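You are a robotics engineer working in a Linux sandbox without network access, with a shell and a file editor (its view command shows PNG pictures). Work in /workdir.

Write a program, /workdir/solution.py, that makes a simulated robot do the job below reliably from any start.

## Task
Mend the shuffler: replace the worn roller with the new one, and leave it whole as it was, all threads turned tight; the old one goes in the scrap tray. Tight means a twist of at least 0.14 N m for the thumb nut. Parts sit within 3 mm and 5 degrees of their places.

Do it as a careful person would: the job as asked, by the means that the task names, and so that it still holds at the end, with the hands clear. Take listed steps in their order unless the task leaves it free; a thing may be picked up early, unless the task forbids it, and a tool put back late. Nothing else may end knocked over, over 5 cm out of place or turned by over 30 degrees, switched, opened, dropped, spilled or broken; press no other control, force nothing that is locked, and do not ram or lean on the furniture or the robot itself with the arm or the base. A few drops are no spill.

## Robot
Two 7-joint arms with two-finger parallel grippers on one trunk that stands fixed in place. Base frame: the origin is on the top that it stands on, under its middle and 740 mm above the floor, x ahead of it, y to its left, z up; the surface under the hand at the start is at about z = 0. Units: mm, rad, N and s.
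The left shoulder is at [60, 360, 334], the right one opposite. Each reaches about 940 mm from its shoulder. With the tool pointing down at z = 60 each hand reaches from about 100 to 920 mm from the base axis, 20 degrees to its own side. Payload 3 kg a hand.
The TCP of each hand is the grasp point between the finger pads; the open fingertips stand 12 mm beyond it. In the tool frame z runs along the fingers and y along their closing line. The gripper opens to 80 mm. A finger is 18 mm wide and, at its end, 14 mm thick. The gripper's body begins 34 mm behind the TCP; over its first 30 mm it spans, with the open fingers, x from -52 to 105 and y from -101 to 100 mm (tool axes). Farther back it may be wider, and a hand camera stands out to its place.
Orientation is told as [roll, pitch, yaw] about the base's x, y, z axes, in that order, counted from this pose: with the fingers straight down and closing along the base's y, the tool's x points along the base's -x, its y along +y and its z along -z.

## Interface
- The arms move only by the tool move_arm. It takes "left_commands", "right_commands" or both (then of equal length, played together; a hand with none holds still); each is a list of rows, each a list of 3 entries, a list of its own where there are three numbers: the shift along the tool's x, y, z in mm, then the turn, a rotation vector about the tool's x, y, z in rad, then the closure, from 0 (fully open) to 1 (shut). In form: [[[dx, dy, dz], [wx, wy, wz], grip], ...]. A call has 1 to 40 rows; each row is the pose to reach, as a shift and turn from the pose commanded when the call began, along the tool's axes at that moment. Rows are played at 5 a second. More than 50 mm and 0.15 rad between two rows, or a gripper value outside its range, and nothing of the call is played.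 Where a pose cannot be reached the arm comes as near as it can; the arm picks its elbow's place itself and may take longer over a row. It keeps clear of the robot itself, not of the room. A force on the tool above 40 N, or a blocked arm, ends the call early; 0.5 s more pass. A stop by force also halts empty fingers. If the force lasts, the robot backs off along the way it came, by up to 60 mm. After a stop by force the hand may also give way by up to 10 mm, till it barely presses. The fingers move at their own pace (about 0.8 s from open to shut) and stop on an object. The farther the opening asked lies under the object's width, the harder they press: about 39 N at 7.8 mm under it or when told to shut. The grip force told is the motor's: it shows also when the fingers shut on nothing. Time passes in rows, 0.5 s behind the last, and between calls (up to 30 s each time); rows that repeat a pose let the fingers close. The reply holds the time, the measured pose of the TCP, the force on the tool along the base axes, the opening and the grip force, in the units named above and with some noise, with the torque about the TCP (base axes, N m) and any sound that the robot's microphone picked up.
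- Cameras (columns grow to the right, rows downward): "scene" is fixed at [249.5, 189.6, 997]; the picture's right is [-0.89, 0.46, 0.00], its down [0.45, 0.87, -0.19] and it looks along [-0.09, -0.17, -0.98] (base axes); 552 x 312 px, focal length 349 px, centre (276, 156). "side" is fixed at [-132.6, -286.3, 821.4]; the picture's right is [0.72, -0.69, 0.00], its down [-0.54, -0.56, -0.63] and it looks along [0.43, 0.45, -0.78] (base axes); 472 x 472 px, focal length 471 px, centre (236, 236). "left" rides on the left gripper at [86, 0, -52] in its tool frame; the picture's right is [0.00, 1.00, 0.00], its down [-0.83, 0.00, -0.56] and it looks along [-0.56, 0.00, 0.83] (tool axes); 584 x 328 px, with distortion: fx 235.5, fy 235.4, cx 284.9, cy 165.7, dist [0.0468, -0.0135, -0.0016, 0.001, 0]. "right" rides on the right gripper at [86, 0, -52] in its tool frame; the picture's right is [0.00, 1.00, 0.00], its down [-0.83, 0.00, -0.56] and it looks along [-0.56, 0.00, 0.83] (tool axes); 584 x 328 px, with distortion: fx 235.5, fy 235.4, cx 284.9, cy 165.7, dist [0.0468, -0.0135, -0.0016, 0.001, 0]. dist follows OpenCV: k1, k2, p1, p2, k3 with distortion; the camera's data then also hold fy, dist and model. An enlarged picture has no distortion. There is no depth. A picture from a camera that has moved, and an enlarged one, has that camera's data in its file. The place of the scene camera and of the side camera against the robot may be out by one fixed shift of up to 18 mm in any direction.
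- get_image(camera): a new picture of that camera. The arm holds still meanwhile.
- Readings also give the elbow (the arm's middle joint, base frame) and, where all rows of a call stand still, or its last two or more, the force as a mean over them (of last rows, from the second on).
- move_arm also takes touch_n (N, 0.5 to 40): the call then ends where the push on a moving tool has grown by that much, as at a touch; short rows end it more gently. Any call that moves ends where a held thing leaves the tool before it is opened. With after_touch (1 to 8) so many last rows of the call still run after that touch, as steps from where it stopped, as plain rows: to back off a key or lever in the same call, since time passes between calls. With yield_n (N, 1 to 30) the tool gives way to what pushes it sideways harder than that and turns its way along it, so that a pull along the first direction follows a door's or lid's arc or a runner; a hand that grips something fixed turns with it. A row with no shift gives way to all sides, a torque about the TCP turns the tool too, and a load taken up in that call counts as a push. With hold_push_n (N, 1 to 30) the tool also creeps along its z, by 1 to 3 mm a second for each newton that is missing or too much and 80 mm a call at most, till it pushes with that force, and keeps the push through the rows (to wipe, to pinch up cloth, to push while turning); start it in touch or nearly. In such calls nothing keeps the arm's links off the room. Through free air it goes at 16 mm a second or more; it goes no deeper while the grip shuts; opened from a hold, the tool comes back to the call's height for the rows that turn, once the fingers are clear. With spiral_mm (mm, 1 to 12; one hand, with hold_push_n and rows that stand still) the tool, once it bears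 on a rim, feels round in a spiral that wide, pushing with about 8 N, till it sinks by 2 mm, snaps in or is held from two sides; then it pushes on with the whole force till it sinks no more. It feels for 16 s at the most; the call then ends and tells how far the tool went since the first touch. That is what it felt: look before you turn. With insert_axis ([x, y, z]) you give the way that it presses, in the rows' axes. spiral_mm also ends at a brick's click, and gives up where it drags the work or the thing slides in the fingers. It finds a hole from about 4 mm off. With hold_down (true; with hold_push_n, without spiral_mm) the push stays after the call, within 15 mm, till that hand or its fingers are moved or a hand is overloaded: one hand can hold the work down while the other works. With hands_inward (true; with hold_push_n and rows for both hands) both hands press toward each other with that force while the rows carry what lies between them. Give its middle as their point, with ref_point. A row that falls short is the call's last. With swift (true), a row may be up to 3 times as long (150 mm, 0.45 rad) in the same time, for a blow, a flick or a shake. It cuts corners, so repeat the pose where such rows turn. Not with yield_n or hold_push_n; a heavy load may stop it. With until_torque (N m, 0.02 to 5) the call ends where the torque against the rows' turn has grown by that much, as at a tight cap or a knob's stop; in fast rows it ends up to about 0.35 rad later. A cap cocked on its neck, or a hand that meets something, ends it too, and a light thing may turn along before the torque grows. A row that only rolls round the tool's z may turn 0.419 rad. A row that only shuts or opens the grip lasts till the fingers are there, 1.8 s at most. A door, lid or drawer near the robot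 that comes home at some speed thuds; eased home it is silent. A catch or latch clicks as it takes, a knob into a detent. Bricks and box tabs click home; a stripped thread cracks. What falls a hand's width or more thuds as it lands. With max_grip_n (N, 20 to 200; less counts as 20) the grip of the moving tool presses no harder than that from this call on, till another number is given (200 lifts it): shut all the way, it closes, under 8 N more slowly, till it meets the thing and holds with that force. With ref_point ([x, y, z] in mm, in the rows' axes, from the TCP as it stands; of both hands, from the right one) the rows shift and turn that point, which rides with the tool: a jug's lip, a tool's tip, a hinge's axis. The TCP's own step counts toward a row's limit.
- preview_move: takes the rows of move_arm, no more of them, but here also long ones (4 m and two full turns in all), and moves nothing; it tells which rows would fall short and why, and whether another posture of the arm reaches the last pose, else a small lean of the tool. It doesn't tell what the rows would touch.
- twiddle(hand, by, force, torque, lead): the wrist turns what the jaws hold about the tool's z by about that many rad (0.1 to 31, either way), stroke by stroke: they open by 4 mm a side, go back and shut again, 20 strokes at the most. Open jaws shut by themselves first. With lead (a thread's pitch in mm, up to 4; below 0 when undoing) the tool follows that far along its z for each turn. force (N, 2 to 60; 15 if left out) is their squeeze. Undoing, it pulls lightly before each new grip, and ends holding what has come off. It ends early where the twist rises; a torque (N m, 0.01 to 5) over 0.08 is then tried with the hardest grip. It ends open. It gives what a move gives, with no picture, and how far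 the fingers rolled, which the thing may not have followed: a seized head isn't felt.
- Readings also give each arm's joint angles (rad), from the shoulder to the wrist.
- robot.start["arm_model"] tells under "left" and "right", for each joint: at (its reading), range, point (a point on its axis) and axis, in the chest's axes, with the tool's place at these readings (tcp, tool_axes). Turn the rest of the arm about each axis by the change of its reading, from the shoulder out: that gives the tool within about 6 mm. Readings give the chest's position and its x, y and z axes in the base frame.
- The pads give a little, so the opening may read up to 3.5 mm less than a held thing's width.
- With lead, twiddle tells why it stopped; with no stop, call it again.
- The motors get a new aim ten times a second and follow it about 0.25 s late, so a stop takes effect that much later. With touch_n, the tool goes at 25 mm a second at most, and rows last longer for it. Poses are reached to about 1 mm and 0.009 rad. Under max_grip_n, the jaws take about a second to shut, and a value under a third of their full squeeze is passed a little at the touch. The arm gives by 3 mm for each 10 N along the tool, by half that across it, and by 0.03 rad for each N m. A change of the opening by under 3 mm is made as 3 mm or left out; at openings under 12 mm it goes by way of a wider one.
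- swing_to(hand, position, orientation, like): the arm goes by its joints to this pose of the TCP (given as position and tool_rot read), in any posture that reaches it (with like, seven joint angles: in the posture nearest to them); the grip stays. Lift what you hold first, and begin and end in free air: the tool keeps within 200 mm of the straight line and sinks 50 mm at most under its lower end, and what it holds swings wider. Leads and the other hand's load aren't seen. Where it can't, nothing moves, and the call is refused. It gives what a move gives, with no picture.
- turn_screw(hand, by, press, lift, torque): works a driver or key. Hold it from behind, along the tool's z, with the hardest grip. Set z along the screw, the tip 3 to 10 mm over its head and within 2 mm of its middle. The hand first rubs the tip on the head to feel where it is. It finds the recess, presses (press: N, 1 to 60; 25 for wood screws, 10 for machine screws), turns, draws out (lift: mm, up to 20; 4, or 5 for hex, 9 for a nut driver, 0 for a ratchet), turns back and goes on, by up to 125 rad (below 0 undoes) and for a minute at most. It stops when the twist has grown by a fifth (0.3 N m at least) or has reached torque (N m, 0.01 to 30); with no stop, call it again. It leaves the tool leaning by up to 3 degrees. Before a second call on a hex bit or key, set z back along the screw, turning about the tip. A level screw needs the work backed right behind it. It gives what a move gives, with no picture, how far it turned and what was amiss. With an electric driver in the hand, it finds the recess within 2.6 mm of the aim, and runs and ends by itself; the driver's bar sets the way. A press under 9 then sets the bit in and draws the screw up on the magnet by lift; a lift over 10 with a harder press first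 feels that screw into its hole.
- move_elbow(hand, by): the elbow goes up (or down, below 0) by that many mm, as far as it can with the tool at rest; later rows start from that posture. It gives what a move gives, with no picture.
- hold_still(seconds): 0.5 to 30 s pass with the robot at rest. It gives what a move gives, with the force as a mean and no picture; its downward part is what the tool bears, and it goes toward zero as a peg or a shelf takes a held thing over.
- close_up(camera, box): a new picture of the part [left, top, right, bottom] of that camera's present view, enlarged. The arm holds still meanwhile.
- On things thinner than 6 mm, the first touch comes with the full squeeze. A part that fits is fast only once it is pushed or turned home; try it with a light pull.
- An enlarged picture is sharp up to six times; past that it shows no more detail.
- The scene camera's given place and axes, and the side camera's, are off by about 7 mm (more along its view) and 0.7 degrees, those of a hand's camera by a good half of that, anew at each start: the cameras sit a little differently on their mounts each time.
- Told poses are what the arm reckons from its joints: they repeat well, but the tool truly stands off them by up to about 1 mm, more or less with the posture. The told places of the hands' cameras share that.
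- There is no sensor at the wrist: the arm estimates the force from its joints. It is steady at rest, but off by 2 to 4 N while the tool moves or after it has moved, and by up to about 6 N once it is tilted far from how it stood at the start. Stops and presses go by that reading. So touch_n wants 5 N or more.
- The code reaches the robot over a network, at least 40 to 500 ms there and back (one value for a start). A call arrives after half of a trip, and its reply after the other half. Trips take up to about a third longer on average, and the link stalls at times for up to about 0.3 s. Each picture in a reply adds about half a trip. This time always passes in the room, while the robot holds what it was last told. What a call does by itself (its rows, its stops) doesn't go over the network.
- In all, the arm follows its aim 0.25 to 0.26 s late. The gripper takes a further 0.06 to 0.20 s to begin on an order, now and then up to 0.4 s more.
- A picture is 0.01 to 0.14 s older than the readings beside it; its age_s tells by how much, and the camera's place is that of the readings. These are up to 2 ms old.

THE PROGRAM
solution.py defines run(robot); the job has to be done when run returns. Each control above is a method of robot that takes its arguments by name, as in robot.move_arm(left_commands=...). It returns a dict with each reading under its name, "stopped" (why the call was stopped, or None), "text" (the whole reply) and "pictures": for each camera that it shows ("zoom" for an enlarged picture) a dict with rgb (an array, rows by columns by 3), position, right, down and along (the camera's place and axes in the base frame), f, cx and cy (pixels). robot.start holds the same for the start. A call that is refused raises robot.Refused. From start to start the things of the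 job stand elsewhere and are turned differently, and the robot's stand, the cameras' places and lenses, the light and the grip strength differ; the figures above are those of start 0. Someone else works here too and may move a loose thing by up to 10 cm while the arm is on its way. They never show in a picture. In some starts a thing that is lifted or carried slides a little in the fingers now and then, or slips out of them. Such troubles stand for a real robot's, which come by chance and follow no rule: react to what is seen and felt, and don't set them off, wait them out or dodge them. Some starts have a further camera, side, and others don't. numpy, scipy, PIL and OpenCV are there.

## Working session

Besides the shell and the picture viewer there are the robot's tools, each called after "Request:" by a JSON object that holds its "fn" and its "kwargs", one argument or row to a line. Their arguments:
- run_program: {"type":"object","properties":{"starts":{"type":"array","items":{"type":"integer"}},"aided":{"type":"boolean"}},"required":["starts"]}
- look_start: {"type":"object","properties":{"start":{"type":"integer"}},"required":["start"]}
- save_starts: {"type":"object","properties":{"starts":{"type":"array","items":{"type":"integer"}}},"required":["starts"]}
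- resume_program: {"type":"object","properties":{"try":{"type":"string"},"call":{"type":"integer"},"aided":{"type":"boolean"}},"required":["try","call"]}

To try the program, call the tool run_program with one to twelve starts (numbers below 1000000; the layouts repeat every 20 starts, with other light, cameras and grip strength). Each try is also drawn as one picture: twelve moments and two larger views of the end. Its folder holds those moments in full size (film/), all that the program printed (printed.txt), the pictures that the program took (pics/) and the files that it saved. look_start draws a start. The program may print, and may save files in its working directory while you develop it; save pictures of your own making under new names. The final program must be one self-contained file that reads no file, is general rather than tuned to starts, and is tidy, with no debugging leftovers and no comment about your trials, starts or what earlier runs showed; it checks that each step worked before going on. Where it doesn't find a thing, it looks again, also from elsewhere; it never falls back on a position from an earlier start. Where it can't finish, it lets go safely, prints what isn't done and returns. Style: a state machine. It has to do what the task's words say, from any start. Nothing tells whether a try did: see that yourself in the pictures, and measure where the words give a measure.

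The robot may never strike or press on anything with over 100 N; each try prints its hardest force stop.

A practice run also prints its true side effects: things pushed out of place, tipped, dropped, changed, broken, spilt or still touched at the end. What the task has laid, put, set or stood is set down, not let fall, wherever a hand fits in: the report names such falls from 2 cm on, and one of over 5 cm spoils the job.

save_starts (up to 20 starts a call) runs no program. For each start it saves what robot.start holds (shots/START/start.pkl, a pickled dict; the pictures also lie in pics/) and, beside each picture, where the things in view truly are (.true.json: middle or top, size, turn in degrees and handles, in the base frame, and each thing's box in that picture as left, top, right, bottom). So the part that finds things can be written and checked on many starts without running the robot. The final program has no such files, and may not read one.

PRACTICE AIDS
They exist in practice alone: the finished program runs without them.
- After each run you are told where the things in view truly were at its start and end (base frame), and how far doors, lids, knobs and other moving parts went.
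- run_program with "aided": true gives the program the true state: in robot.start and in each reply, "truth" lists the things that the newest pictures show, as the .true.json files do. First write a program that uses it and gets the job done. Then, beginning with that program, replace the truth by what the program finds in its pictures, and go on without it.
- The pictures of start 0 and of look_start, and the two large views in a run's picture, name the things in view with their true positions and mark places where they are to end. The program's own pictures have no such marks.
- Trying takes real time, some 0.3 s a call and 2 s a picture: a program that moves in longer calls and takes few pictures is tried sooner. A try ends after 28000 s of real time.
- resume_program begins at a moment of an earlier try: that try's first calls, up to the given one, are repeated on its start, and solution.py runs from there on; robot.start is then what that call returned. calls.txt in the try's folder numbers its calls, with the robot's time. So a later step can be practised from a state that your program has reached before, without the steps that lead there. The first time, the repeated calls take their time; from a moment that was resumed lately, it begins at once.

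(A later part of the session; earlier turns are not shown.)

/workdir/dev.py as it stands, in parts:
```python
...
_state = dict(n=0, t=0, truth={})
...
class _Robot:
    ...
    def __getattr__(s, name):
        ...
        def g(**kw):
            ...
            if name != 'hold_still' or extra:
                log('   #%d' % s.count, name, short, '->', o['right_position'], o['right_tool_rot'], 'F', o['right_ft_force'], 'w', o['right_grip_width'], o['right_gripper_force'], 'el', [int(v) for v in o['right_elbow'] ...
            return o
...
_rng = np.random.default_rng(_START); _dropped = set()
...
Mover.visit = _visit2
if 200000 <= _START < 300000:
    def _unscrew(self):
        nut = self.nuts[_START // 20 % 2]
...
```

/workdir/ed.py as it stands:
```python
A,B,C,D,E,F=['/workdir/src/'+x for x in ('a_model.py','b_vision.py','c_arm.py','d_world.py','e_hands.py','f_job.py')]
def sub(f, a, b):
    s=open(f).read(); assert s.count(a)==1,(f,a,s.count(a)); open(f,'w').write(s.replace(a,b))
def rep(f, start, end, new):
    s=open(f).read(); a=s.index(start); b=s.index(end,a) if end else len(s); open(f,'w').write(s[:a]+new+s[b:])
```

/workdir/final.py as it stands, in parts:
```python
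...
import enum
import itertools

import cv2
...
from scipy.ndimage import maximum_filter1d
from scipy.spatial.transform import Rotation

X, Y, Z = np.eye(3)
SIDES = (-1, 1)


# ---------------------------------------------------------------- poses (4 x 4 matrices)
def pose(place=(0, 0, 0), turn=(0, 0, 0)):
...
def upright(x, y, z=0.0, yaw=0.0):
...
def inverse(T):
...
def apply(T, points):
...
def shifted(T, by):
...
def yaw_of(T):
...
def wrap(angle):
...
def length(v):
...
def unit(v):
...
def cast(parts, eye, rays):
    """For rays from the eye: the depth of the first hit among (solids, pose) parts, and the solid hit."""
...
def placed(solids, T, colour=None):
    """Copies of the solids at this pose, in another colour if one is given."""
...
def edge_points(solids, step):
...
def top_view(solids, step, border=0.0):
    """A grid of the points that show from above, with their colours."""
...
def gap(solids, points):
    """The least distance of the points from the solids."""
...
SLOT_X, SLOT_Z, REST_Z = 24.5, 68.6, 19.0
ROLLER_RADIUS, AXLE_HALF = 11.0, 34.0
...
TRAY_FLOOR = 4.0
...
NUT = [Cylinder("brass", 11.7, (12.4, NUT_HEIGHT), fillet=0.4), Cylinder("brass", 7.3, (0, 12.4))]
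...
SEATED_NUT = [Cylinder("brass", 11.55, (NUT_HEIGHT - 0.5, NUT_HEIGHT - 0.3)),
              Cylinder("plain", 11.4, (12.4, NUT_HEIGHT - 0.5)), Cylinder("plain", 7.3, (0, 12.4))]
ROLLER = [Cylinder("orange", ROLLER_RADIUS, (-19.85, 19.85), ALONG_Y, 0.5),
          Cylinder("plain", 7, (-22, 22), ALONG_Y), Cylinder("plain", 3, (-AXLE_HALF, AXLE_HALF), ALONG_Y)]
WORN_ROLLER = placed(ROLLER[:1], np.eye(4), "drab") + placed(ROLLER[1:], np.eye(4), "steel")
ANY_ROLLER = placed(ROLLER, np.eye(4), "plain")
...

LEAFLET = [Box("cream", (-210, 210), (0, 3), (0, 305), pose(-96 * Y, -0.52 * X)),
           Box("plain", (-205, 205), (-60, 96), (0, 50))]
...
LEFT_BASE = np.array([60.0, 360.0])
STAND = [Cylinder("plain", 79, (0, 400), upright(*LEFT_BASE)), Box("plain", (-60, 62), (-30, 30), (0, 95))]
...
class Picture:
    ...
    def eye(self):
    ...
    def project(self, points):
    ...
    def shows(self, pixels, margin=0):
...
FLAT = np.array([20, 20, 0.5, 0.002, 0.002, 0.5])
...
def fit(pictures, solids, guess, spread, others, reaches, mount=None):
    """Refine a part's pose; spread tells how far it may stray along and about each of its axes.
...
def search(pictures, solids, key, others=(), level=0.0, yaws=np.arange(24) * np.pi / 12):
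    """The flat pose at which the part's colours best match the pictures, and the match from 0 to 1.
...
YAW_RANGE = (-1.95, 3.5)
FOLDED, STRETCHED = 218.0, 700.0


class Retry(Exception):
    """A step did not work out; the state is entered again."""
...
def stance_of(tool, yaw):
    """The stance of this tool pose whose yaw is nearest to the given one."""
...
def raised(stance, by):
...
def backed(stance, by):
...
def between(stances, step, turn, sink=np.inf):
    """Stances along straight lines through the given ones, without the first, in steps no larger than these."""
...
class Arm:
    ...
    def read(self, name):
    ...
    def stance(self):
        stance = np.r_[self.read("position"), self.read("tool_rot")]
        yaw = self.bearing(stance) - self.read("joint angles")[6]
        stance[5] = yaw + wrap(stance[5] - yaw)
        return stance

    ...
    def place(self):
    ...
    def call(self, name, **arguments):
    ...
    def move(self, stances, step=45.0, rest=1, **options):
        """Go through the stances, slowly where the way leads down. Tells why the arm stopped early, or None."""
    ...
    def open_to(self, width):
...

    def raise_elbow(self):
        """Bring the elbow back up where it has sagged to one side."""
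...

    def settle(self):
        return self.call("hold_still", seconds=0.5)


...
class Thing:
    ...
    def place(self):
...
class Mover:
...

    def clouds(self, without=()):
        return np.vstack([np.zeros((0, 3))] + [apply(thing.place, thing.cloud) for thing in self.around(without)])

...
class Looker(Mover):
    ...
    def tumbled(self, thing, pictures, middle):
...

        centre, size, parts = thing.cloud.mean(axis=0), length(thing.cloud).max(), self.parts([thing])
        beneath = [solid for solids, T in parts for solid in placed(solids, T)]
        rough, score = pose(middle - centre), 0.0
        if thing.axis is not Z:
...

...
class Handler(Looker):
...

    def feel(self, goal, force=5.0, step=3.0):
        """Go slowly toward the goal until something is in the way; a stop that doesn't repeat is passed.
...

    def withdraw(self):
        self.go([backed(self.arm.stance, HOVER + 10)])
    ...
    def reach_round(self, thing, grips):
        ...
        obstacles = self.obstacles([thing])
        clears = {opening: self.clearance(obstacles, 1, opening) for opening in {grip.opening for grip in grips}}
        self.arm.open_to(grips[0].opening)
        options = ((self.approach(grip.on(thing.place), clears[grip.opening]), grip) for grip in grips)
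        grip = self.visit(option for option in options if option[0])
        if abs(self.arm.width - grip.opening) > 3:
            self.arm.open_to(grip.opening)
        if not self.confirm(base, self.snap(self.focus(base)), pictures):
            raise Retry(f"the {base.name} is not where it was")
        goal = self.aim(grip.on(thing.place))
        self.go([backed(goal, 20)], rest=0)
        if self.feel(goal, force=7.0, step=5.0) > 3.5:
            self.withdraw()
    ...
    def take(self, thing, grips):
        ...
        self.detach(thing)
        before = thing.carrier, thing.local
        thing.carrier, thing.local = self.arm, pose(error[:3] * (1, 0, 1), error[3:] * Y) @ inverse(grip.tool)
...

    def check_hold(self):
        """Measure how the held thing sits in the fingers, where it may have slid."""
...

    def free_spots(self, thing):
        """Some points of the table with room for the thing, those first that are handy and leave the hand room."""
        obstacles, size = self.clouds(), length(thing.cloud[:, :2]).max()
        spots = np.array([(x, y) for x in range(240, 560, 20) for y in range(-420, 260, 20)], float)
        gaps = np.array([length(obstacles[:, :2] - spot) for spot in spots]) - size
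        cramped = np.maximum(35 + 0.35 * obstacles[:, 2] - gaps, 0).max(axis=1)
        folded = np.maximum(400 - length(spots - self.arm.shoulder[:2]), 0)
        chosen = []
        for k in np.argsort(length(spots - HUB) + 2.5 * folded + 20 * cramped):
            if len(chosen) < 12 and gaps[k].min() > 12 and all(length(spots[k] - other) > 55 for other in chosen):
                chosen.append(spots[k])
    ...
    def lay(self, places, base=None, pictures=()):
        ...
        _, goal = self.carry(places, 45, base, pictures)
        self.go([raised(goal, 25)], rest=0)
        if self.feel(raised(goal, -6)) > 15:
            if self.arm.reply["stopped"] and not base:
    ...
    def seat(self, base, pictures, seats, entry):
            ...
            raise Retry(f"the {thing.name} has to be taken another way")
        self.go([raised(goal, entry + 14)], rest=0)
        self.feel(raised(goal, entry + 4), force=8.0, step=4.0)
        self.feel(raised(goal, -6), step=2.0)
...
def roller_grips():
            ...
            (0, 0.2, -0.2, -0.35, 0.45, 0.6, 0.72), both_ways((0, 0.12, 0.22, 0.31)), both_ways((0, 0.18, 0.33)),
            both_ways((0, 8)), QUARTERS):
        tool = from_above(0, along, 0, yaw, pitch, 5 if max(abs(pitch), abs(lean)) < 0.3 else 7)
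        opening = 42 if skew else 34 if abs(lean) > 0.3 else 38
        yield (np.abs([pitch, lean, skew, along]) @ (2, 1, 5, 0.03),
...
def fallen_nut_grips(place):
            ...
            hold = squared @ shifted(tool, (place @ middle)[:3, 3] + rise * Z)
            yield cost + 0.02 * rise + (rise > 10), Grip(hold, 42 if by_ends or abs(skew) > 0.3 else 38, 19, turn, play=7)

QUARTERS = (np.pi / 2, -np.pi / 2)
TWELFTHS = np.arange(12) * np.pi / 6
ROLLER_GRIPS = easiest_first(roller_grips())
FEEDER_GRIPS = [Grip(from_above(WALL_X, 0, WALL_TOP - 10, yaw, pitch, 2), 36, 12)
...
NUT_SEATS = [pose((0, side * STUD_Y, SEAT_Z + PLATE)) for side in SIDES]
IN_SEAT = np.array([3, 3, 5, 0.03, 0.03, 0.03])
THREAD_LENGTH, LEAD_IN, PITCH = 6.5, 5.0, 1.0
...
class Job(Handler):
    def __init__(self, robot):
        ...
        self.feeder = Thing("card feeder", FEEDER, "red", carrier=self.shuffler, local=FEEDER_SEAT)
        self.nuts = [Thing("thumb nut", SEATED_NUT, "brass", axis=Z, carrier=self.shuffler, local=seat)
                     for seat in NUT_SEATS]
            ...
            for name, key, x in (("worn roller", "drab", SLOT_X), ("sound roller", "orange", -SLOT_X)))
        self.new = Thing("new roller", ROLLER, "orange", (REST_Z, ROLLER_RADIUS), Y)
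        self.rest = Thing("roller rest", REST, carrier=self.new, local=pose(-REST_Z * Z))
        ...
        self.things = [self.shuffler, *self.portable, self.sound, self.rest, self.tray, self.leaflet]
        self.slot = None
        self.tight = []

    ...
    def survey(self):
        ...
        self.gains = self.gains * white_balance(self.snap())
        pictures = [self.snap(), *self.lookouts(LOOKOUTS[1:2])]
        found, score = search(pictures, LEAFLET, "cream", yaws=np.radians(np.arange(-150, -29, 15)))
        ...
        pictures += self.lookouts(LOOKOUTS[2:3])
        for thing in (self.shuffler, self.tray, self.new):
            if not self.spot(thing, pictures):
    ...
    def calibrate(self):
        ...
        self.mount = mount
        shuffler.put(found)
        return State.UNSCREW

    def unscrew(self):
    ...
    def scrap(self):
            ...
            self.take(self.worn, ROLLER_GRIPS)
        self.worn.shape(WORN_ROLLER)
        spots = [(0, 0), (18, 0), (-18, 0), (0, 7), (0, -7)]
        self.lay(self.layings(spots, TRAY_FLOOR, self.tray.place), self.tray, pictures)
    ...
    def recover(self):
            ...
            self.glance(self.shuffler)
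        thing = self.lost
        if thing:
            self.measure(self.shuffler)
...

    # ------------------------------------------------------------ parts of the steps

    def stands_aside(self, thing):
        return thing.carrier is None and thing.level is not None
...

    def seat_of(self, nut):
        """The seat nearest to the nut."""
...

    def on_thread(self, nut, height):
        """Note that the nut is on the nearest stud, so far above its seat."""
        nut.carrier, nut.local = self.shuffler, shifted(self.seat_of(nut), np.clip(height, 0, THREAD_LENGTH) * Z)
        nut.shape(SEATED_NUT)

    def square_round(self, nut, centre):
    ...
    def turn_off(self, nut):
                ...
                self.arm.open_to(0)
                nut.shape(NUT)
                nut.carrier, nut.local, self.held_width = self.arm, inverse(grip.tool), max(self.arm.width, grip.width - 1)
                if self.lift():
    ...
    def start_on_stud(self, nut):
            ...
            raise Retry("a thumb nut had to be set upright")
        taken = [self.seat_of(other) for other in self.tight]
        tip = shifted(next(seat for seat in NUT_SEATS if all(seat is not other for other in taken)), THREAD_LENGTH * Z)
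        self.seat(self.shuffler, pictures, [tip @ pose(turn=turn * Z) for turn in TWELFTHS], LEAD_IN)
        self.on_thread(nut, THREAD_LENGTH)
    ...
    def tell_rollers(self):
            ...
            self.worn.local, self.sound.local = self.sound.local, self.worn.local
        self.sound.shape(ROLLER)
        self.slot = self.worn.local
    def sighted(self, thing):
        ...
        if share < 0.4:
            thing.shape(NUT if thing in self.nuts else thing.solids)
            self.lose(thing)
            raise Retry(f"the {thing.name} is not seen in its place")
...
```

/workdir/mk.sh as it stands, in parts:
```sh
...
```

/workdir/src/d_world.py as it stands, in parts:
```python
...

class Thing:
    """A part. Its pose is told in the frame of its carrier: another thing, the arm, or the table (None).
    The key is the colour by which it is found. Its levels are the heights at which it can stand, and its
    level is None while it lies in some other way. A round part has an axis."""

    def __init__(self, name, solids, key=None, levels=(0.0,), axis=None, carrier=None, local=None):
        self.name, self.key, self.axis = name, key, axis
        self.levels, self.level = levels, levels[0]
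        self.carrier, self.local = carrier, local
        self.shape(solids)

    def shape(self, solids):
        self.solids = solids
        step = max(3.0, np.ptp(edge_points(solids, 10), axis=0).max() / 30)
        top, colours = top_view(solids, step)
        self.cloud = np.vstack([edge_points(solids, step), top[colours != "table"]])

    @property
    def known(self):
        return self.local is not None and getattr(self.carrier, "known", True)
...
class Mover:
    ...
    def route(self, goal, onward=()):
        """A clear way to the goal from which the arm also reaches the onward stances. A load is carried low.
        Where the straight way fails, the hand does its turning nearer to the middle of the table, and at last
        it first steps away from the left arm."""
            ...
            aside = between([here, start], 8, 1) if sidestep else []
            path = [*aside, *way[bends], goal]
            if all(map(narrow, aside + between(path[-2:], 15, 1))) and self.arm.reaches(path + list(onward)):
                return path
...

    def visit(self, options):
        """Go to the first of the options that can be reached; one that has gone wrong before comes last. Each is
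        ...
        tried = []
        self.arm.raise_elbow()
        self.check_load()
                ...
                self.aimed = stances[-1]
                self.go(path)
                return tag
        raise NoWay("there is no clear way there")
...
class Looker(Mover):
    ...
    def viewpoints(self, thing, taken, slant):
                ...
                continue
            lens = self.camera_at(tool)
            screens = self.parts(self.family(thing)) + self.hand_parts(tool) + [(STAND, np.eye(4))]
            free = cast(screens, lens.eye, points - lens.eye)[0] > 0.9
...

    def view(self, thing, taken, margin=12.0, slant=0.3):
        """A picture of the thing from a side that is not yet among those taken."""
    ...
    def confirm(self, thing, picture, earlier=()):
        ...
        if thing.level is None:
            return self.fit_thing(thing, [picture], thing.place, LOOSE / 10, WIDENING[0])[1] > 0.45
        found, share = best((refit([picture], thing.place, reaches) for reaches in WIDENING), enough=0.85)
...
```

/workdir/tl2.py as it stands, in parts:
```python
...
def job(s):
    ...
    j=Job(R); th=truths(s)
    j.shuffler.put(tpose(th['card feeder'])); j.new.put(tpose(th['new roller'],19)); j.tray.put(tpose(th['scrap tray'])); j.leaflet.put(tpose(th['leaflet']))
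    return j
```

```bash
cd /workdir && cat > e1.py <<'EOF'
from ed import *
# --- Thing: mounted look
rep(D,'class Thing:','    @property\n    def known', '''class Thing:
    """A part. Its pose is told in the frame of its carrier: another thing, the arm, or the table (None).
    The key is the colour by which it is found. Its levels are the heights at which it can stand, and its
    level is None while it lies in some other way. A round part has an axis. Mounted, it may look different."""

    def __init__(self, name, solids, key=None, levels=(0.0,), axis=None, carrier=None, local=None, mounted=None):
        self.name, self.key, self.axis = name, key, axis
        self.levels, self.level = levels, levels[0]
        self.carrier, self.local = carrier, local
        self.bare, self.mounted = solids, mounted or solids
        step = max(3.0, np.ptp(edge_points(solids, 10), axis=0).max() / 30)
        top, colours = top_view(solids, step)
        self.cloud = np.vstack([edge_points(solids, step), top[colours != "table"]])

    @property
    def solids(self):
        return self.mounted if isinstance(self.carrier, Thing) else self.bare

''')
rep(F,'        self.nuts = [Thing(','        self.new = Thing', '''        self.nuts = [Thing("thumb nut", NUT, "brass", axis=Z, carrier=self.shuffler, local=seat, mounted=SEATED_NUT)
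                     for seat in NUT_SEATS]
        self.worn = Thing("worn roller", WORN_ROLLER, "drab", (TRAY_FLOOR + ROLLER_RADIUS, ROLLER_RADIUS), Y,
                          self.shuffler, SLOTS[1], ANY_ROLLER)
        self.sound = Thing("sound roller", ANY_ROLLER, "orange", carrier=self.shuffler, local=SLOTS[0])
''')
sub(F,'IN_SEAT =','SLOTS = [pose((side * SLOT_X, 0, SLOT_Z)) for side in SIDES]\nIN_SEAT =')
sub(F,'        self.worn.shape(WORN_ROLLER)\n','')
sub(F,'        nut.shape(SEATED_NUT)\n','')
sub(F,'                nut.shape(NUT)\n','')
sub(F,'self.sound.shape(ROLLER)','self.sound.mounted = ROLLER')
sub(F,'            thing.shape(NUT if thing in self.nuts else thing.solids)\n','')

# --- leaflet measured again with the calibrated camera
rep(F,'        pictures = [self.snap(), *self.lookouts(LOOKOUTS[1:2])]','        for thing in (self.shuffler, self.tray, self.new):','''        self.overview = [self.snap(), *self.lookouts(LOOKOUTS[1:2])]
        self.place_leaflet()
        pictures = [*self.overview, *self.lookouts(LOOKOUTS[2:3])]
''')
sub(F,'''        shuffler.put(found)
        return State.UNSCREW''','''        shuffler.put(found)
        self.place_leaflet()
        return State.UNSCREW''')
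sub(F,'''    def stands_aside(self, thing):''','''    def place_leaflet(self):
        """The leaflet has only to be kept clear of, so the overview of the table is enough for it."""
        for picture in self.overview:
            picture.camera = picture.told @ self.mount
        found, score = search(self.overview, LEAFLET, "cream", yaws=np.radians(np.arange(-150, -29, 15)))
        if score > 0.3:
            self.leaflet.put(fit(self.overview, LEAFLET, found, 3 * FLAT, (), (30, 20, 12, 8))[0])

    def stands_aside(self, thing):''')
sub(F,'''        self.slot = None
        self.tight = []''','''        self.overview, self.slot, self.tight = [], None, []''')
sub(A,'(0, 305), pose(-96','(0, 307), pose(-96')

# --- wrist unwinding
sub(C,'''        yaw = self.bearing(stance) - self.read("joint angles")[6]
''','''        roll, bend, turn = self.read("joint angles")[4:]
        yaw = self.bearing(stance) - roll * np.cos(bend) - turn
''')
rep(C,'    def raise_elbow(self):','    def settle','''    def straighten(self):
        """Bring the elbow back up where it has sagged to one side. Where the forearm has rolled over, turn
        the whole arm up about its shoulder, and swing it into its usual posture there."""
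        here = self.stance
        ahead = unit((backed(here, 207)[:3] - self.shoulder) * (1, 1, 0))
        if abs(self.read("joint angles")[4]) > ROLLED_OVER:
            arc = [pose(self.shoulder, angle * np.cross(ahead, Z)) @ pose(-self.shoulder) @ self.place
                   for angle in np.linspace(0, max(330 - here[2], 0) / 450, 5)]
            if self.move([stance_of(tool, here[5]) for tool in arc], step=15.0, touch_n=15):
                raise Retry("the arm can't get free")
            bearing = float(self.bearing(here))
            self.call("swing_to", hand=self.side, position=[*(self.shoulder + 400 * ahead)[:2].tolist(), 400],
                      orientation=[0, 0, float(wrap(bearing + 0.8))], like=[bearing, -0.3, 0, 2.3, 0, 1.1, -0.8])
        elif abs(np.cross(Z, ahead) @ (self.read("elbow") - self.shoulder)) > 90:
            self.call("move_elbow", hand=self.side, by=300)

''')
sub(C,'FOLDED, STRETCHED = 218.0, 700.0\n','FOLDED, STRETCHED = 218.0, 700.0\nROLLED_OVER = 2.2\n')
sub(D,'self.arm.raise_elbow()','self.arm.straighten()')

# --- guarded ends of moves
s=open(E).read(); a=s.index('    def feel(self'); b=s.index('    def withdraw'); feel=s[a:b]; open(E,'w').write(s[:a]+s[b:])
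sub(D,'    def visit(self, options):',feel+'    def visit(self, options):')
sub(D,'''            path = [*aside, *way[bends], goal]
            if all(map(narrow, aside + between(path[-2:], 15, 1)))''','''            path = [*aside, *way[bends], *self.skim([goal], roomy), goal]
            if all(map(narrow, aside + between(path[-3:], 15, 1)))''')
sub(D,'''                self.go(path)
                return tag''','''                self.go(path[:-1])
                if path[-2][2] > path[-1][2] and self.feel(path[-1], force=8.0, step=5.0) > 5:
                    raise Retry("something is in the way")
                return tag''')
sub(D,'''        """A clear way to the goal from which the arm also reaches the onward stances. A load is carried low.
        Where the straight way fails,''','''        """A clear way to the goal from which the arm also reaches the onward stances; only its last leg is narrow.
        A load is carried low. Where the straight way fails,''')
sub(E,'''        self.go([backed(goal, 20)], rest=0)
        if self.feel(goal, force=7.0, step=5.0) > 3.5:''','''        if any(self.feel(backed(goal, short), force=7.0, step=5.0) > 3.5 + short / 2 for short in (20, 0)):''')
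sub(E,'''        self.go([raised(goal, 25)], rest=0)
''','')
sub(E,'''        self.go([raised(goal, entry + 14)], rest=0)
''','')
rep(E,'''        clears = {opening:''','''        grip = self.visit(option''','''        clear = functools.cache(lambda width: self.clearance(obstacles, 1, width))
        self.arm.open_to(grips[0].opening)
        options = ((self.approach(grip.on(thing.place), lambda at: clear(grip.opening)(at) and clear(grip.width)(at)), grip)
                   for grip in grips)
''')
sub(A,'import itertools\n','import functools\nimport itertools\n')

# --- hidden at hover
rep(D,'''            lens = self.camera_at(tool)
            screens''','''    def view(self''','''            if self.in_sight(thing, tool) > 0.75:
                yield [stance], None

    def in_sight(self, thing, tool):
        """How much of the thing the camera sees with the tool at this pose; nothing unless all is in the picture."""
        lens, points = self.camera_at(tool), self.focus(thing)
        screens = self.parts(self.family(thing)) + self.hand_parts(tool) + [(STAND, np.eye(4))]
        framed = np.mean(lens.shows(lens.project(points)[0], 8)) > 0.95
        return framed * np.mean(cast(screens, lens.eye, points - lens.eye)[0] > 0.9)

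''')
sub(E,'''        if not self.confirm(base, self.snap(self.focus(base)), pictures):
''','''        hidden = thing.axis is not None and base is thing and self.in_sight(thing, self.arm.place) < 0.6
        if not hidden and not self.confirm(base, self.snap(self.focus(base)), pictures):
''')
sub(D,'WIDENING[0])[1] > 0.45','WIDENING[0])[1] > 0.3')
EOF
python3 e1.py && python3 --version && ./mk.sh && sed -n '/def route/,/def go/p' src/d_world.py
```

```text
Python 3.13.15
1777 final.py
    def route(self, goal, onward=()):
        """A clear way to the goal from which the arm also reaches the onward stances; only its last leg is narrow.
        A load is carried low. Where the straight way fails, the hand does its turning nearer to the middle of the table, and at last
        it first steps away from the left arm."""
        here, clouds = self.arm.stance, self.clouds()
        roomy, narrow = (self.clearance(clouds, margin) for margin in (self.berth, 2))
        off_fixtures = self.clearance(self.fixtures, 0)
        height = (min if self.held else max)(here[2], goal[2])
        for rise, swerve, sidestep in ((0, 0, 0), (0, 110, 0), (60, 170, 0), (150, 230, 0), (0, 110, 35)):
            start = here + np.r_[sidestep * unit(here[:2] - LEFT_BASE), 0, 0, 0, 0]
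            up, over = raised(start, height + rise - start[2]), raised(goal, height + rise - goal[2])
            for stance in (up, over):
                stance[:2] += unit(HUB - stance[:2]) * min(swerve, length(HUB - stance[:2]))
            way = self.skim([start, up, over, goal] if swerve else [up, over], roomy)
            if way is None or not all(off_fixtures(stance) and self.arm.span(stance) > FOLDED for stance in way[1:]):
                continue
            way[0, 2], way[-1, 2] = max(way[0, 2], start[2]), max(way[-1, 2], goal[2])
            bends = np.r_[True, length(np.diff(way, 2, axis=0)) > 1e-6, True]
            aside = between([here, start], 8, 1) if sidestep else []
            path = [*aside, *way[bends], *self.skim([goal], roomy), goal]
            if all(map(narrow, aside + between(path[-3:], 15, 1))) and self.arm.reaches(path + list(onward)):
                return path
        return None

    def go(self, stances, **options):
```

```bash
cd /workdir && cat > e2.py <<'EOF'
from ed import *
sub(D,'''        A load is carried low. Where the straight way fails, the hand does its turning nearer to the middle of the table, and at last
        it first steps away from the left arm."""''','''        A load is carried low. Where the straight way fails, the hand does its turning nearer to the middle of the
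        table, and at last it first steps away from the left arm."""''')
sub(D,'''            path = [*aside, *way[bends], *self.skim([goal], roomy), goal]
''','''            descent = between([way[-1], goal], 10, 1)
            path = [*aside, *way[bends], [way[-1], *itertools.takewhile(roomy, descent)][-1], goal]
''')
sub(D,'aside + between(path[-3:], 15, 1))','aside + descent)')
sub(D,'if path[-2][2] > path[-1][2] and','if path[-2][2] > path[-1][2] + 1 and')
sub(E,'''        if any(self.feel(backed(goal, short), force=7.0, step=5.0) > 3.5 + short / 2 for short in (20, 0)):''','''        if self.feel(backed(goal, 20), force=7.0, step=5.0) > 6 or self.feel(goal, force=7.0, step=5.0) > 3.5:''')
sub(D,'''    def clouds(self, without=()):''','''    def solids(self, without=()):
        return [solid for solids, T in self.parts(without) for solid in placed(solids, T)]

    def clouds(self, without=()):''')
sub(D,'''        centre, size, parts = thing.cloud.mean(axis=0), length(thing.cloud).max(), self.parts([thing])
        beneath = [solid for solids, T in parts for solid in placed(solids, T)]
''','''        centre, size = thing.cloud.mean(axis=0), length(thing.cloud).max()
        parts, beneath = self.parts([thing]), self.solids([thing])
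''')
rep(E,'''        before = thing.carrier, thing.local''','''    def check_hold''','''        before, fallen = (thing.carrier, thing.local), thing.carrier is None and thing.level is None
        thing.carrier, thing.local = self.arm, pose(error[:3] * (1, 0, 1), error[3:] * Y) @ inverse(grip.tool)
        if not self.lift(self.way_out(thing) if fallen and thing.axis is not None else np.zeros(3)):
            thing.carrier, thing.local = before
            self.release()
            raise Retry(f"the {thing.name} sticks")

    def way_out(self, thing):
        """The shift along the table that best gets the held thing out from under whatever overhangs it."""
        def snag(shift):
            way = [shift / 2 + 2 * Z] + [shift + z * Z for z in range(2, 24, 3)]
            return max(-gap(solids, np.vstack([points + step for step in way])), 0) + length(shift) / 20

        solids, points = self.solids(), apply(thing.place, thing.cloud)
        return min((apply(upright(0, 0, 0, yaw), reach * X) for reach in (0, 7, 14) for yaw in TWELFTHS), key=snag)

    def lift(self, shift=np.zeros(3)):
        """Shift the held thing and lift it clear, or leave it where it is if it resists. Tells whether it came."""
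        gripped = self.arm.stance
        aside = gripped + np.r_[shift, 0, 0, 0]
        stopped = self.arm.move([raised(aside, 2), raised(aside, LIFT)], step=4.0, rest=0, touch_n=9.0)
        self.check_load()
        stuck = stopped and self.arm.stance[2] < gripped[2] + LIFT - 5
        if stuck:
            self.go([gripped], step=3.0)
        return not stuck

''')
sub(F,'TWELFTHS = np.arange(12) * np.pi / 6\n','')
sub(A,'SIDES = (-1, 1)\n','SIDES = (-1, 1)\nTWELFTHS = np.arange(12) * np.pi / 6\n')
rep(F,'''            yield cost + 0.02 * rise''','''

QUARTERS''','''            for opening in (42,) if by_ends or abs(skew) > 0.3 else (38, 30) if abs(skew) < 0.15 else (38,):
                yield cost + 0.02 * rise + (rise > 10) + (opening < 38), Grip(hold, opening, 19, turn, play=7)
''')
EOF
python3 e2.py && ./mk.sh && cat > t31.py <<'EOF'
exec(open('tl2.py').read())
import sys
ims=[]
for s in range(20):
    j=job(s); im=np.full((330,250,3),255,'u1')
    def px(p): return (int((p[0]+20)/3.1), int((520-p[1])/3.1))
    for t in j.around():
        c={'shuffler':(0,0,0),'card feeder':(0,0,255),'scrap tray':(255,0,0),'leaflet':(150,150,150)}.get(t.name,(0,150,255))
        for p in apply(t.place,t.cloud): cv2.circle(im,px(p),0,c,-1)
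    cv2.circle(im,px(LEFT_BASE),25,(100,100,100),1); cv2.circle(im,px((60,-360)),25,(100,100,100),1)
    order=[j.nuts[0],j.nuts[1],j.feeder]; j.portable
    for t in order:
        p0=t.place; j.arm.place; t.carrier,t.local=j.arm,inverse(j.arm.place)@p0
        sp=j.free_spots(t)[0]; t.put(upright(*sp,0,yaw_of(p0)))
        cv2.line(im,px(p0[:2,3]),px(sp),(0,180,0) if t is not j.feeder else (0,0,255),1); cv2.circle(im,px(sp),4 if t is not j.feeder else 24,(0,180,0) if t is not j.feeder else (0,0,255),1)
    cv2.line(im,px(j.worn.place[:2,3]),px(j.tray.place[:2,3]),(255,0,255),1); cv2.line(im,px(j.worn.place[:2,3]),px(j.new.place[:2,3]),(255,0,255),1)
    cv2.putText(im,str(s),(3,15),0,.5,(0,0,0)); cv2.rectangle(im,(0,0),(249,329),(0,0,0)); ims.append(im)
ims.append(ims[0]*0)
cv2.imwrite('v/a.png',np.vstack([np.hstack(ims[i:i+7]) for i in (0,7,14)]))
EOF
python3 t31.py
```

```text
1792 final.py
```

View /workdir/v/a.png

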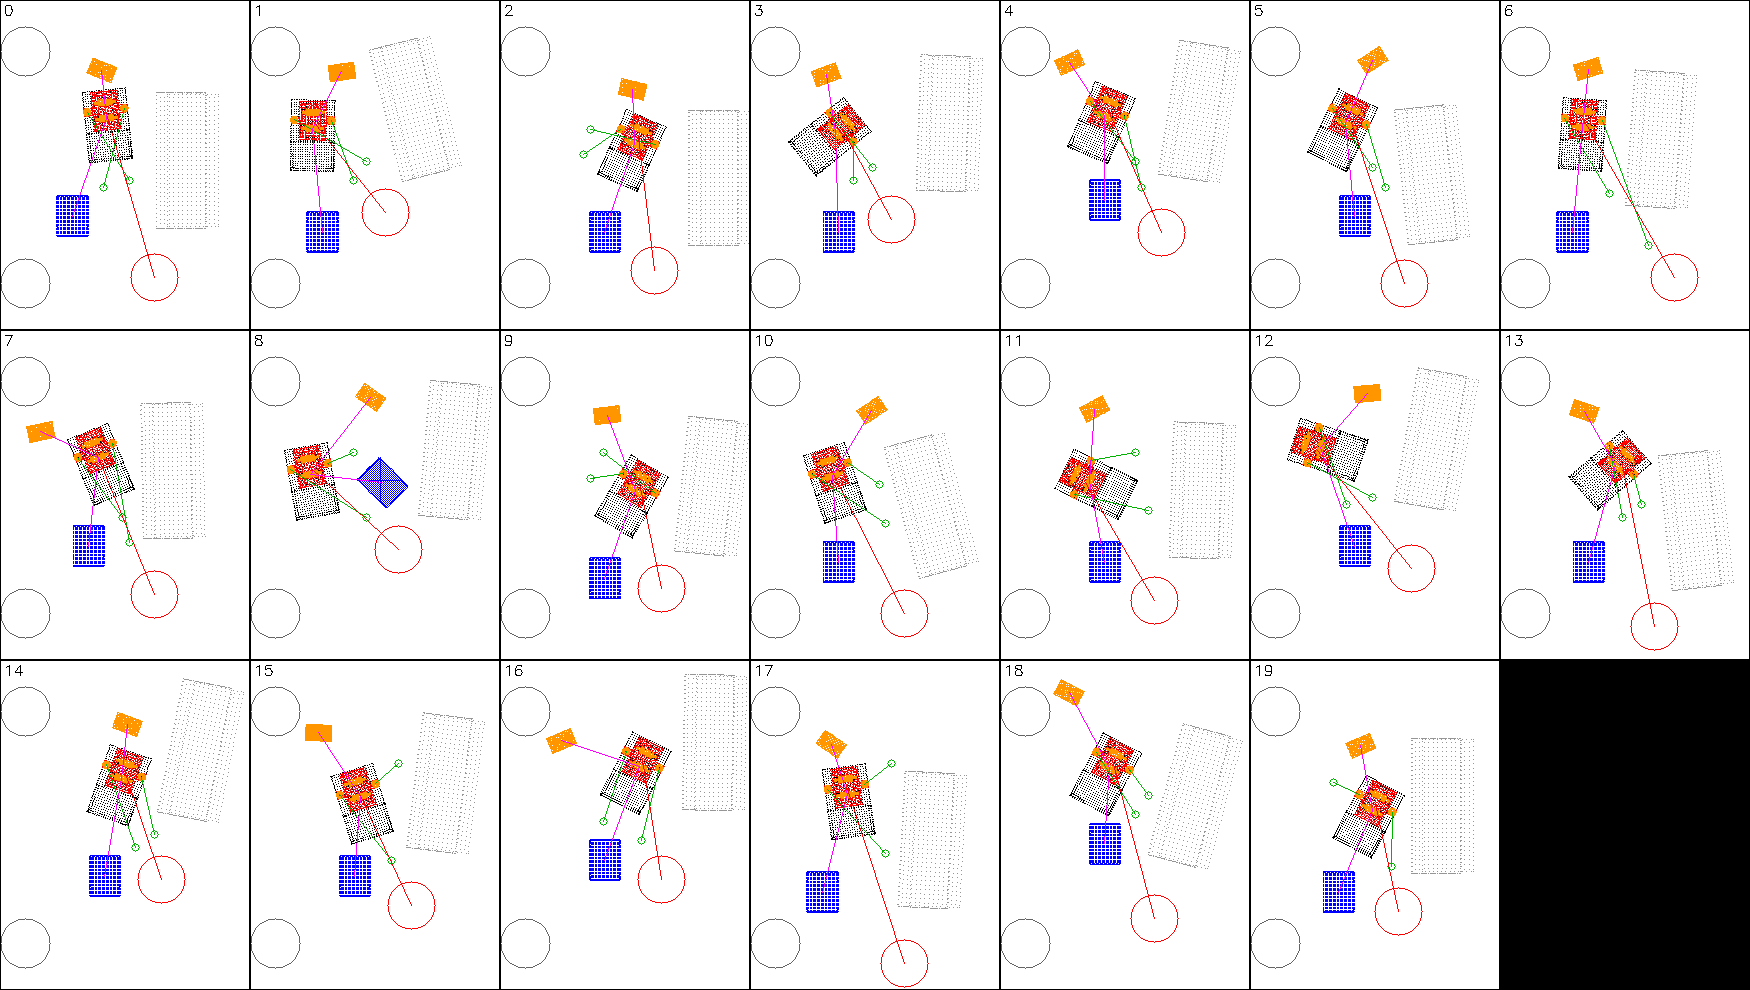

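```bash
cd /workdir && cat > e3.py <<'EOF'
from ed import *
rep(E,'    def free_spots(self, thing):','        chosen = []','''    def free_spots(self, thing):
        """Some points of the table with room for the held thing. Those come first that are handy, leave the hand
        room and don't take the thing over the others."""
        obstacles, size, here = self.clouds(), length(thing.cloud[:, :2]).max(), thing.place[:2, 3]
        spots = np.array([(x, y) for x in range(180, 560, 20) for y in range(-420, 300, 20)], float)
        gaps = np.array([length(obstacles[:, :2] - spot) for spot in spots]) - size
        cramped = np.maximum(35 + 0.35 * obstacles[:, 2] - gaps, 0).max(axis=1)
        folded = np.maximum(400 - length(spots - self.arm.shoulder[:2]), 0)
        over = np.mean(KDTree(obstacles[:, :2]).query(np.linspace(here, spots, 20))[0] < 15, axis=0)
''')
sub(E,'np.argsort(length(spots - HUB) + 2.5 * folded + 20 * cramped)','np.argsort(length(spots - HUB) + 2.5 * folded + 20 * cramped + 3 * over * length(spots - here))')
sub(A,'from scipy.spatial.transform','from scipy.spatial import KDTree\nfrom scipy.spatial.transform')
sub(F,'''        taken = [self.seat_of(other) for other in self.tight]
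        tip = shifted(next(seat for seat in NUT_SEATS if all(seat is not other for other in taken)), THREAD_LENGTH * Z)
''','''        tip = shifted(self.seat_of(nut), THREAD_LENGTH * Z)
''')
rep(F,'    def seat_of(self, nut):','    def on_thread','''    def seat_of(self, thing):
        """The thing's seat on the shuffler; for a nut, the nearest one that is not taken."""
        if thing not in self.nuts:
            return FEEDER_SEAT if thing is self.feeder else self.slot
        taken = [nut.local[1, 3] for nut in self.nuts if nut is not thing and nut.carrier is self.shuffler]
        return min((seat for seat in NUT_SEATS if seat[1, 3] not in taken),
                   key=lambda seat: length((self.shuffler.place @ seat - thing.place)[:2, 3]))

''')
rep(F,'''        thing = self.lost
        if thing:''','''    # ------------------------------------------------------------ parts of the steps''','''        if self.lost:
            self.measure(self.shuffler)
            self.seek(self.lost)

''')
sub(F,'''    def stands_aside(self, thing):''','''    def seek(self, thing):
        """Find a lost part, and see whether it has fallen into its seat or back onto its rest."""
        seat = self.shuffler.place @ self.seat_of(thing)
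        if length((seat - thing.place)[:2, 3]) < 10:
            thing.put(upright(*seat[:3, 3] + THREAD_LENGTH * Z * (thing in self.nuts), yaw_of(seat)))
        self.locate(thing)
        found = inverse(self.shuffler.place @ self.seat_of(thing)) @ thing.place
        aside, height = length(found[:2, 3]), found[2, 3]
        if thing in self.nuts:
            if aside < 3 and -3 < height < THREAD_LENGTH + LEAD_IN and found[2, 2] > 0.9:
                self.on_thread(thing, height)
        elif aside < 3 and abs(height) < 2.5 and abs(found[1, 1]) > 0.99:
            thing.carrier, thing.local = self.shuffler, self.seat_of(thing)
        elif thing is self.new and thing.level == REST_Z:
            self.rest.carrier, self.rest.local = thing, pose(-REST_Z * Z)

    def stands_aside(self, thing):''')
EOF
python3 e3.py && ./mk.sh && python3 t31.py && python3 - <<'EOF'
s=open('/workdir/dev.py').read()
s=s.replace("'el', [int(v) for v in o['right_elbow']]","'q56', [round(v, 1) for v in o['right_joint angles'][4:6]]")
s=s.replace("if 200000 <= _START < 300000:\n","""_lift = Handler.lift
def _lift2(self, *a):
    if 300000 <= _START < 400000:
        fr = _sys._getframe(1)
        while fr.f_code.co_name.upper() not in State.__members__: fr = fr.f_back
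        key = (id(self.held), fr.f_code.co_name)
        if key not in _dropped:
            _dropped.add(key)
            if _rng.random() < 0.8: _state['drop'], _state['w'] = int(_rng.integers(2, 6)), self.held_width
    try: return _lift(self, *a)
    finally: _state['drop'] = None
Handler.lift = _lift2
if 200000 <= _START < 300000:
""")
open('/workdir/dev.py','w').write(s)
EOF
./mk.sh; grep -h -B2 -A1 "left the tool" runs/021_start23/log.txt runs/021_start35/log.txt runs/021_start38/log.txt | grep "#" | cut -c1-250 | head -12
```

```text
1807 final.py
1807 final.py
  783.0    #366 move_arm {'right_commands': 2} -> [359.2, -0.6, 23.5] [0.005, -0.004, 1.63] F [1.4, 0.5, -0.2] w 20.9 39.3 el [232, -234, 580]  
  784.6    #367 move_arm {'right_commands': 6, 'touch_n': 9.0} -> [359.0, -0.5, 45.3] [0.004, -0.004, 1.63] F [-0.9, 0.2, -0.2] w 0.0 30.1 el [221, -245, 594] >> stopped in row 6 (right hand): the held thing left the tool; the commanded pose is now t
  261.7    #57 move_arm {'right_commands': 2} -> [277.1, 234.8, 114.2] [0.007, -0.002, -1.189] F [-1.2, -2.2, -0.8] w 21.2 37.1 el [286, -199, 506]  
  263.6    #58 move_arm {'right_commands': 6, 'touch_n': 9.0} -> [276.8, 234.4, 136.5] [0.007, -0.002, -1.189] F [-0.4, -2.4, -1.7] w 21.2 37.3 el [282, -205, 517]  
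  264.9    #59 move_arm {'right_commands': 3} -> [277.5, 234.8, 158.3] [0.007, -0.002, -1.189] F [-1.2, -2.0, -0.9] w 0.0 25.3 el [277, -211, 525] >> stopped in row 3 (right hand): the held thing left the tool; the commanded pose is now the measured 
  743.1    #230 move_arm {'right_commands': 2} -> [315.9, 185.1, 73.9] [-0.004, 0.005, -0.485] F [-0.9, -2.2, -0.2] w 20.6 37.0 el [162, -146, 559]  
  745.2    #231 move_arm {'right_commands': 6, 'touch_n': 9.0} -> [316.2, 185.2, 95.7] [-0.002, 0.005, -0.485] F [-0.1, -1.2, -1.0] w 0.0 28.7 el [157, -155, 568] >> stopped in row 6 (right hand): the held thing left the tool; the commanded pose is n
```

View /workdir/v/a.png

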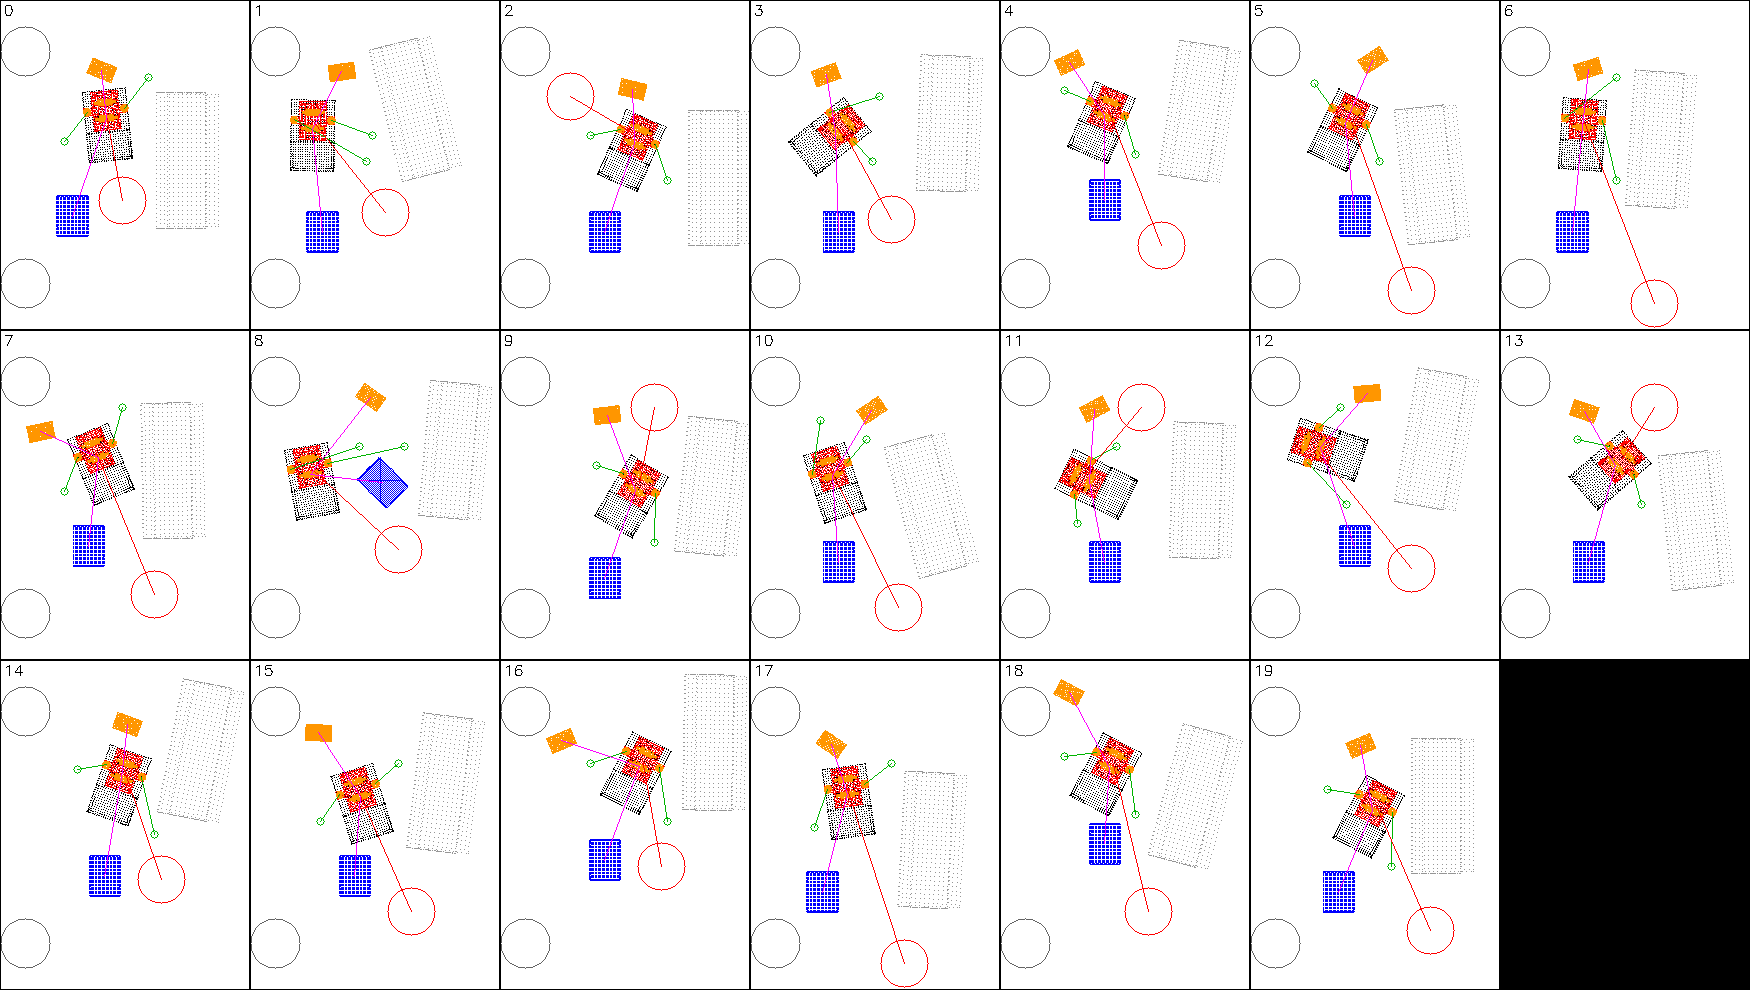

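```bash
cd /workdir && cat > e4.py <<'EOF'
from ed import *
sub(E,'obstacles, size, here = self.clouds(), length','obstacles, size, here = self.obstacles(), length')
sub(E,'35 + 0.35 * obstacles[:, 2] - gaps','35 + 0.35 * np.minimum(obstacles[:, 2], 300) - gaps')
sub(E,'folded = np.maximum(400 - length(spots - self.arm.shoulder[:2]), 0)','strained = np.maximum(np.abs(length(spots - self.arm.shoulder[:2]) - 490) - 90, 0)')
sub(E,'''        chosen = []
        for k in np.argsort(length(spots - HUB) + 2.5 * folded + 20 * cramped + 3 * over * length(spots - here)):''','''        costs, chosen = length(spots - HUB) + 3 * strained + 20 * cramped + 3 * over * length(spots - here), []
        for k in np.argsort(costs):''')
EOF
python3 e4.py && ./mk.sh && python3 t31.py
```

```text
1807 final.py
```

View /workdir/v/a.png

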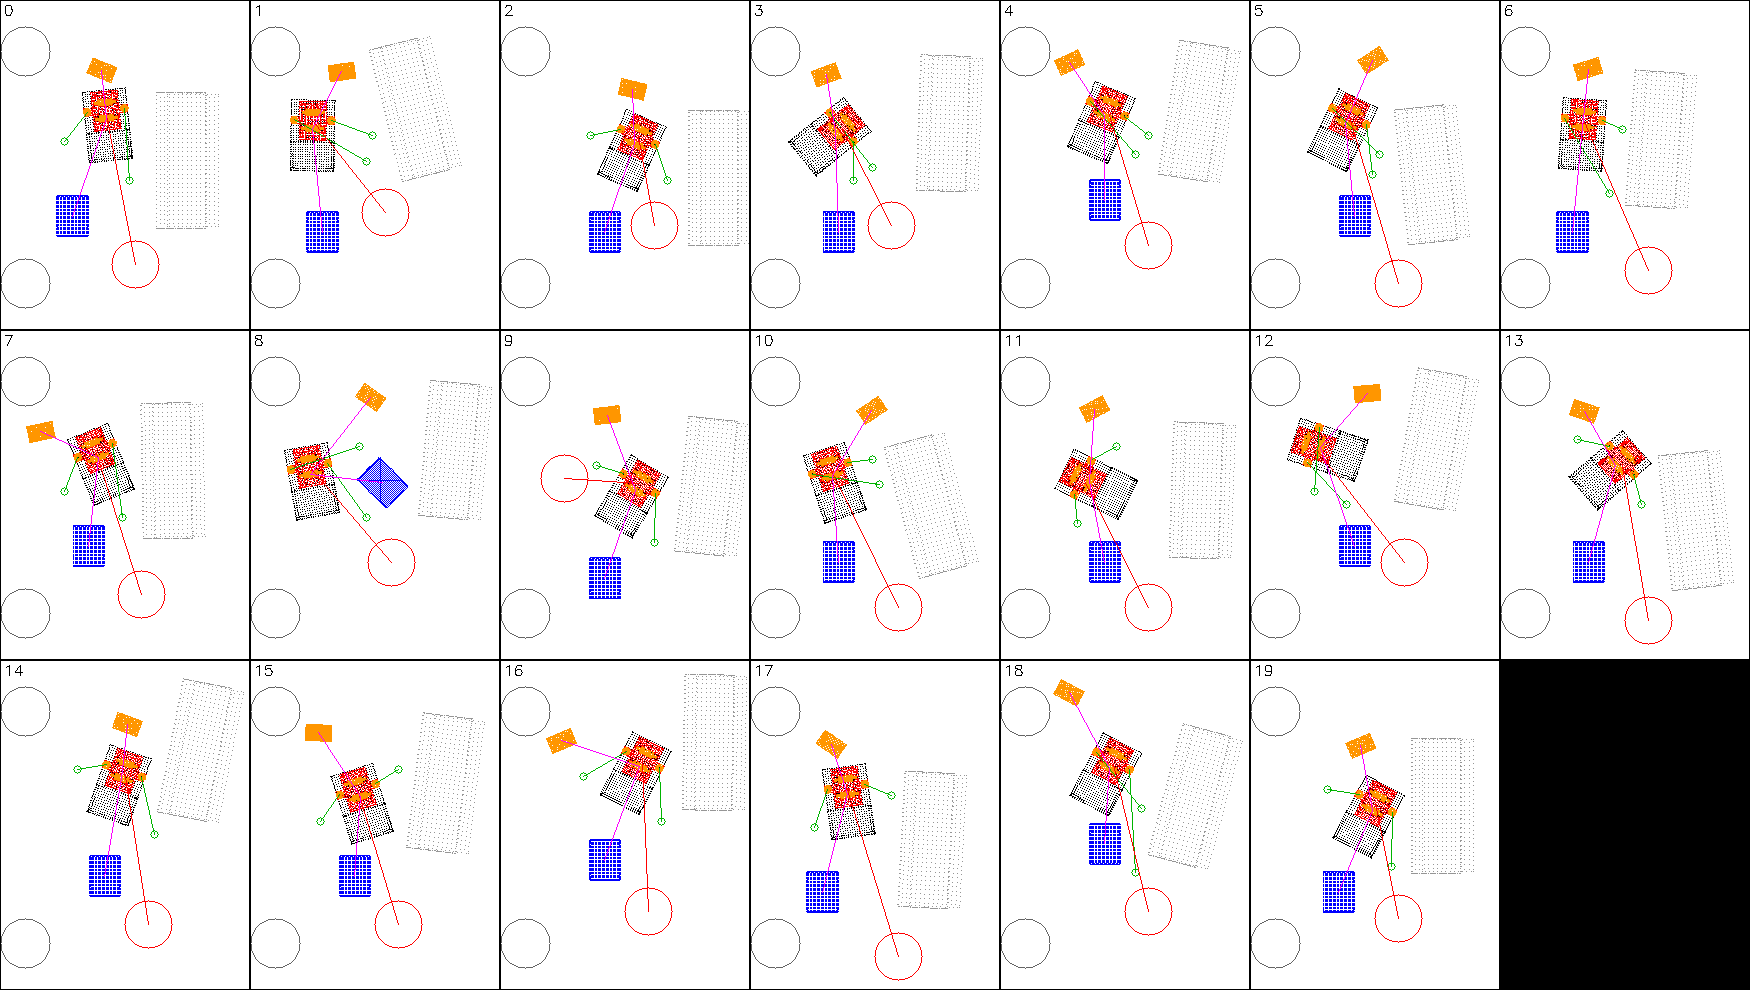

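```bash
cd /workdir && python3 - <<'EOF'
from ed import *
sub(F,'abs(height) < 2.5 and abs(found[1, 1]) > 0.99:','abs(height) < 2.5 and np.abs(np.diag(found)).min() > 0.995:')
EOF
./mk.sh
```

```text
1807 final.py
```

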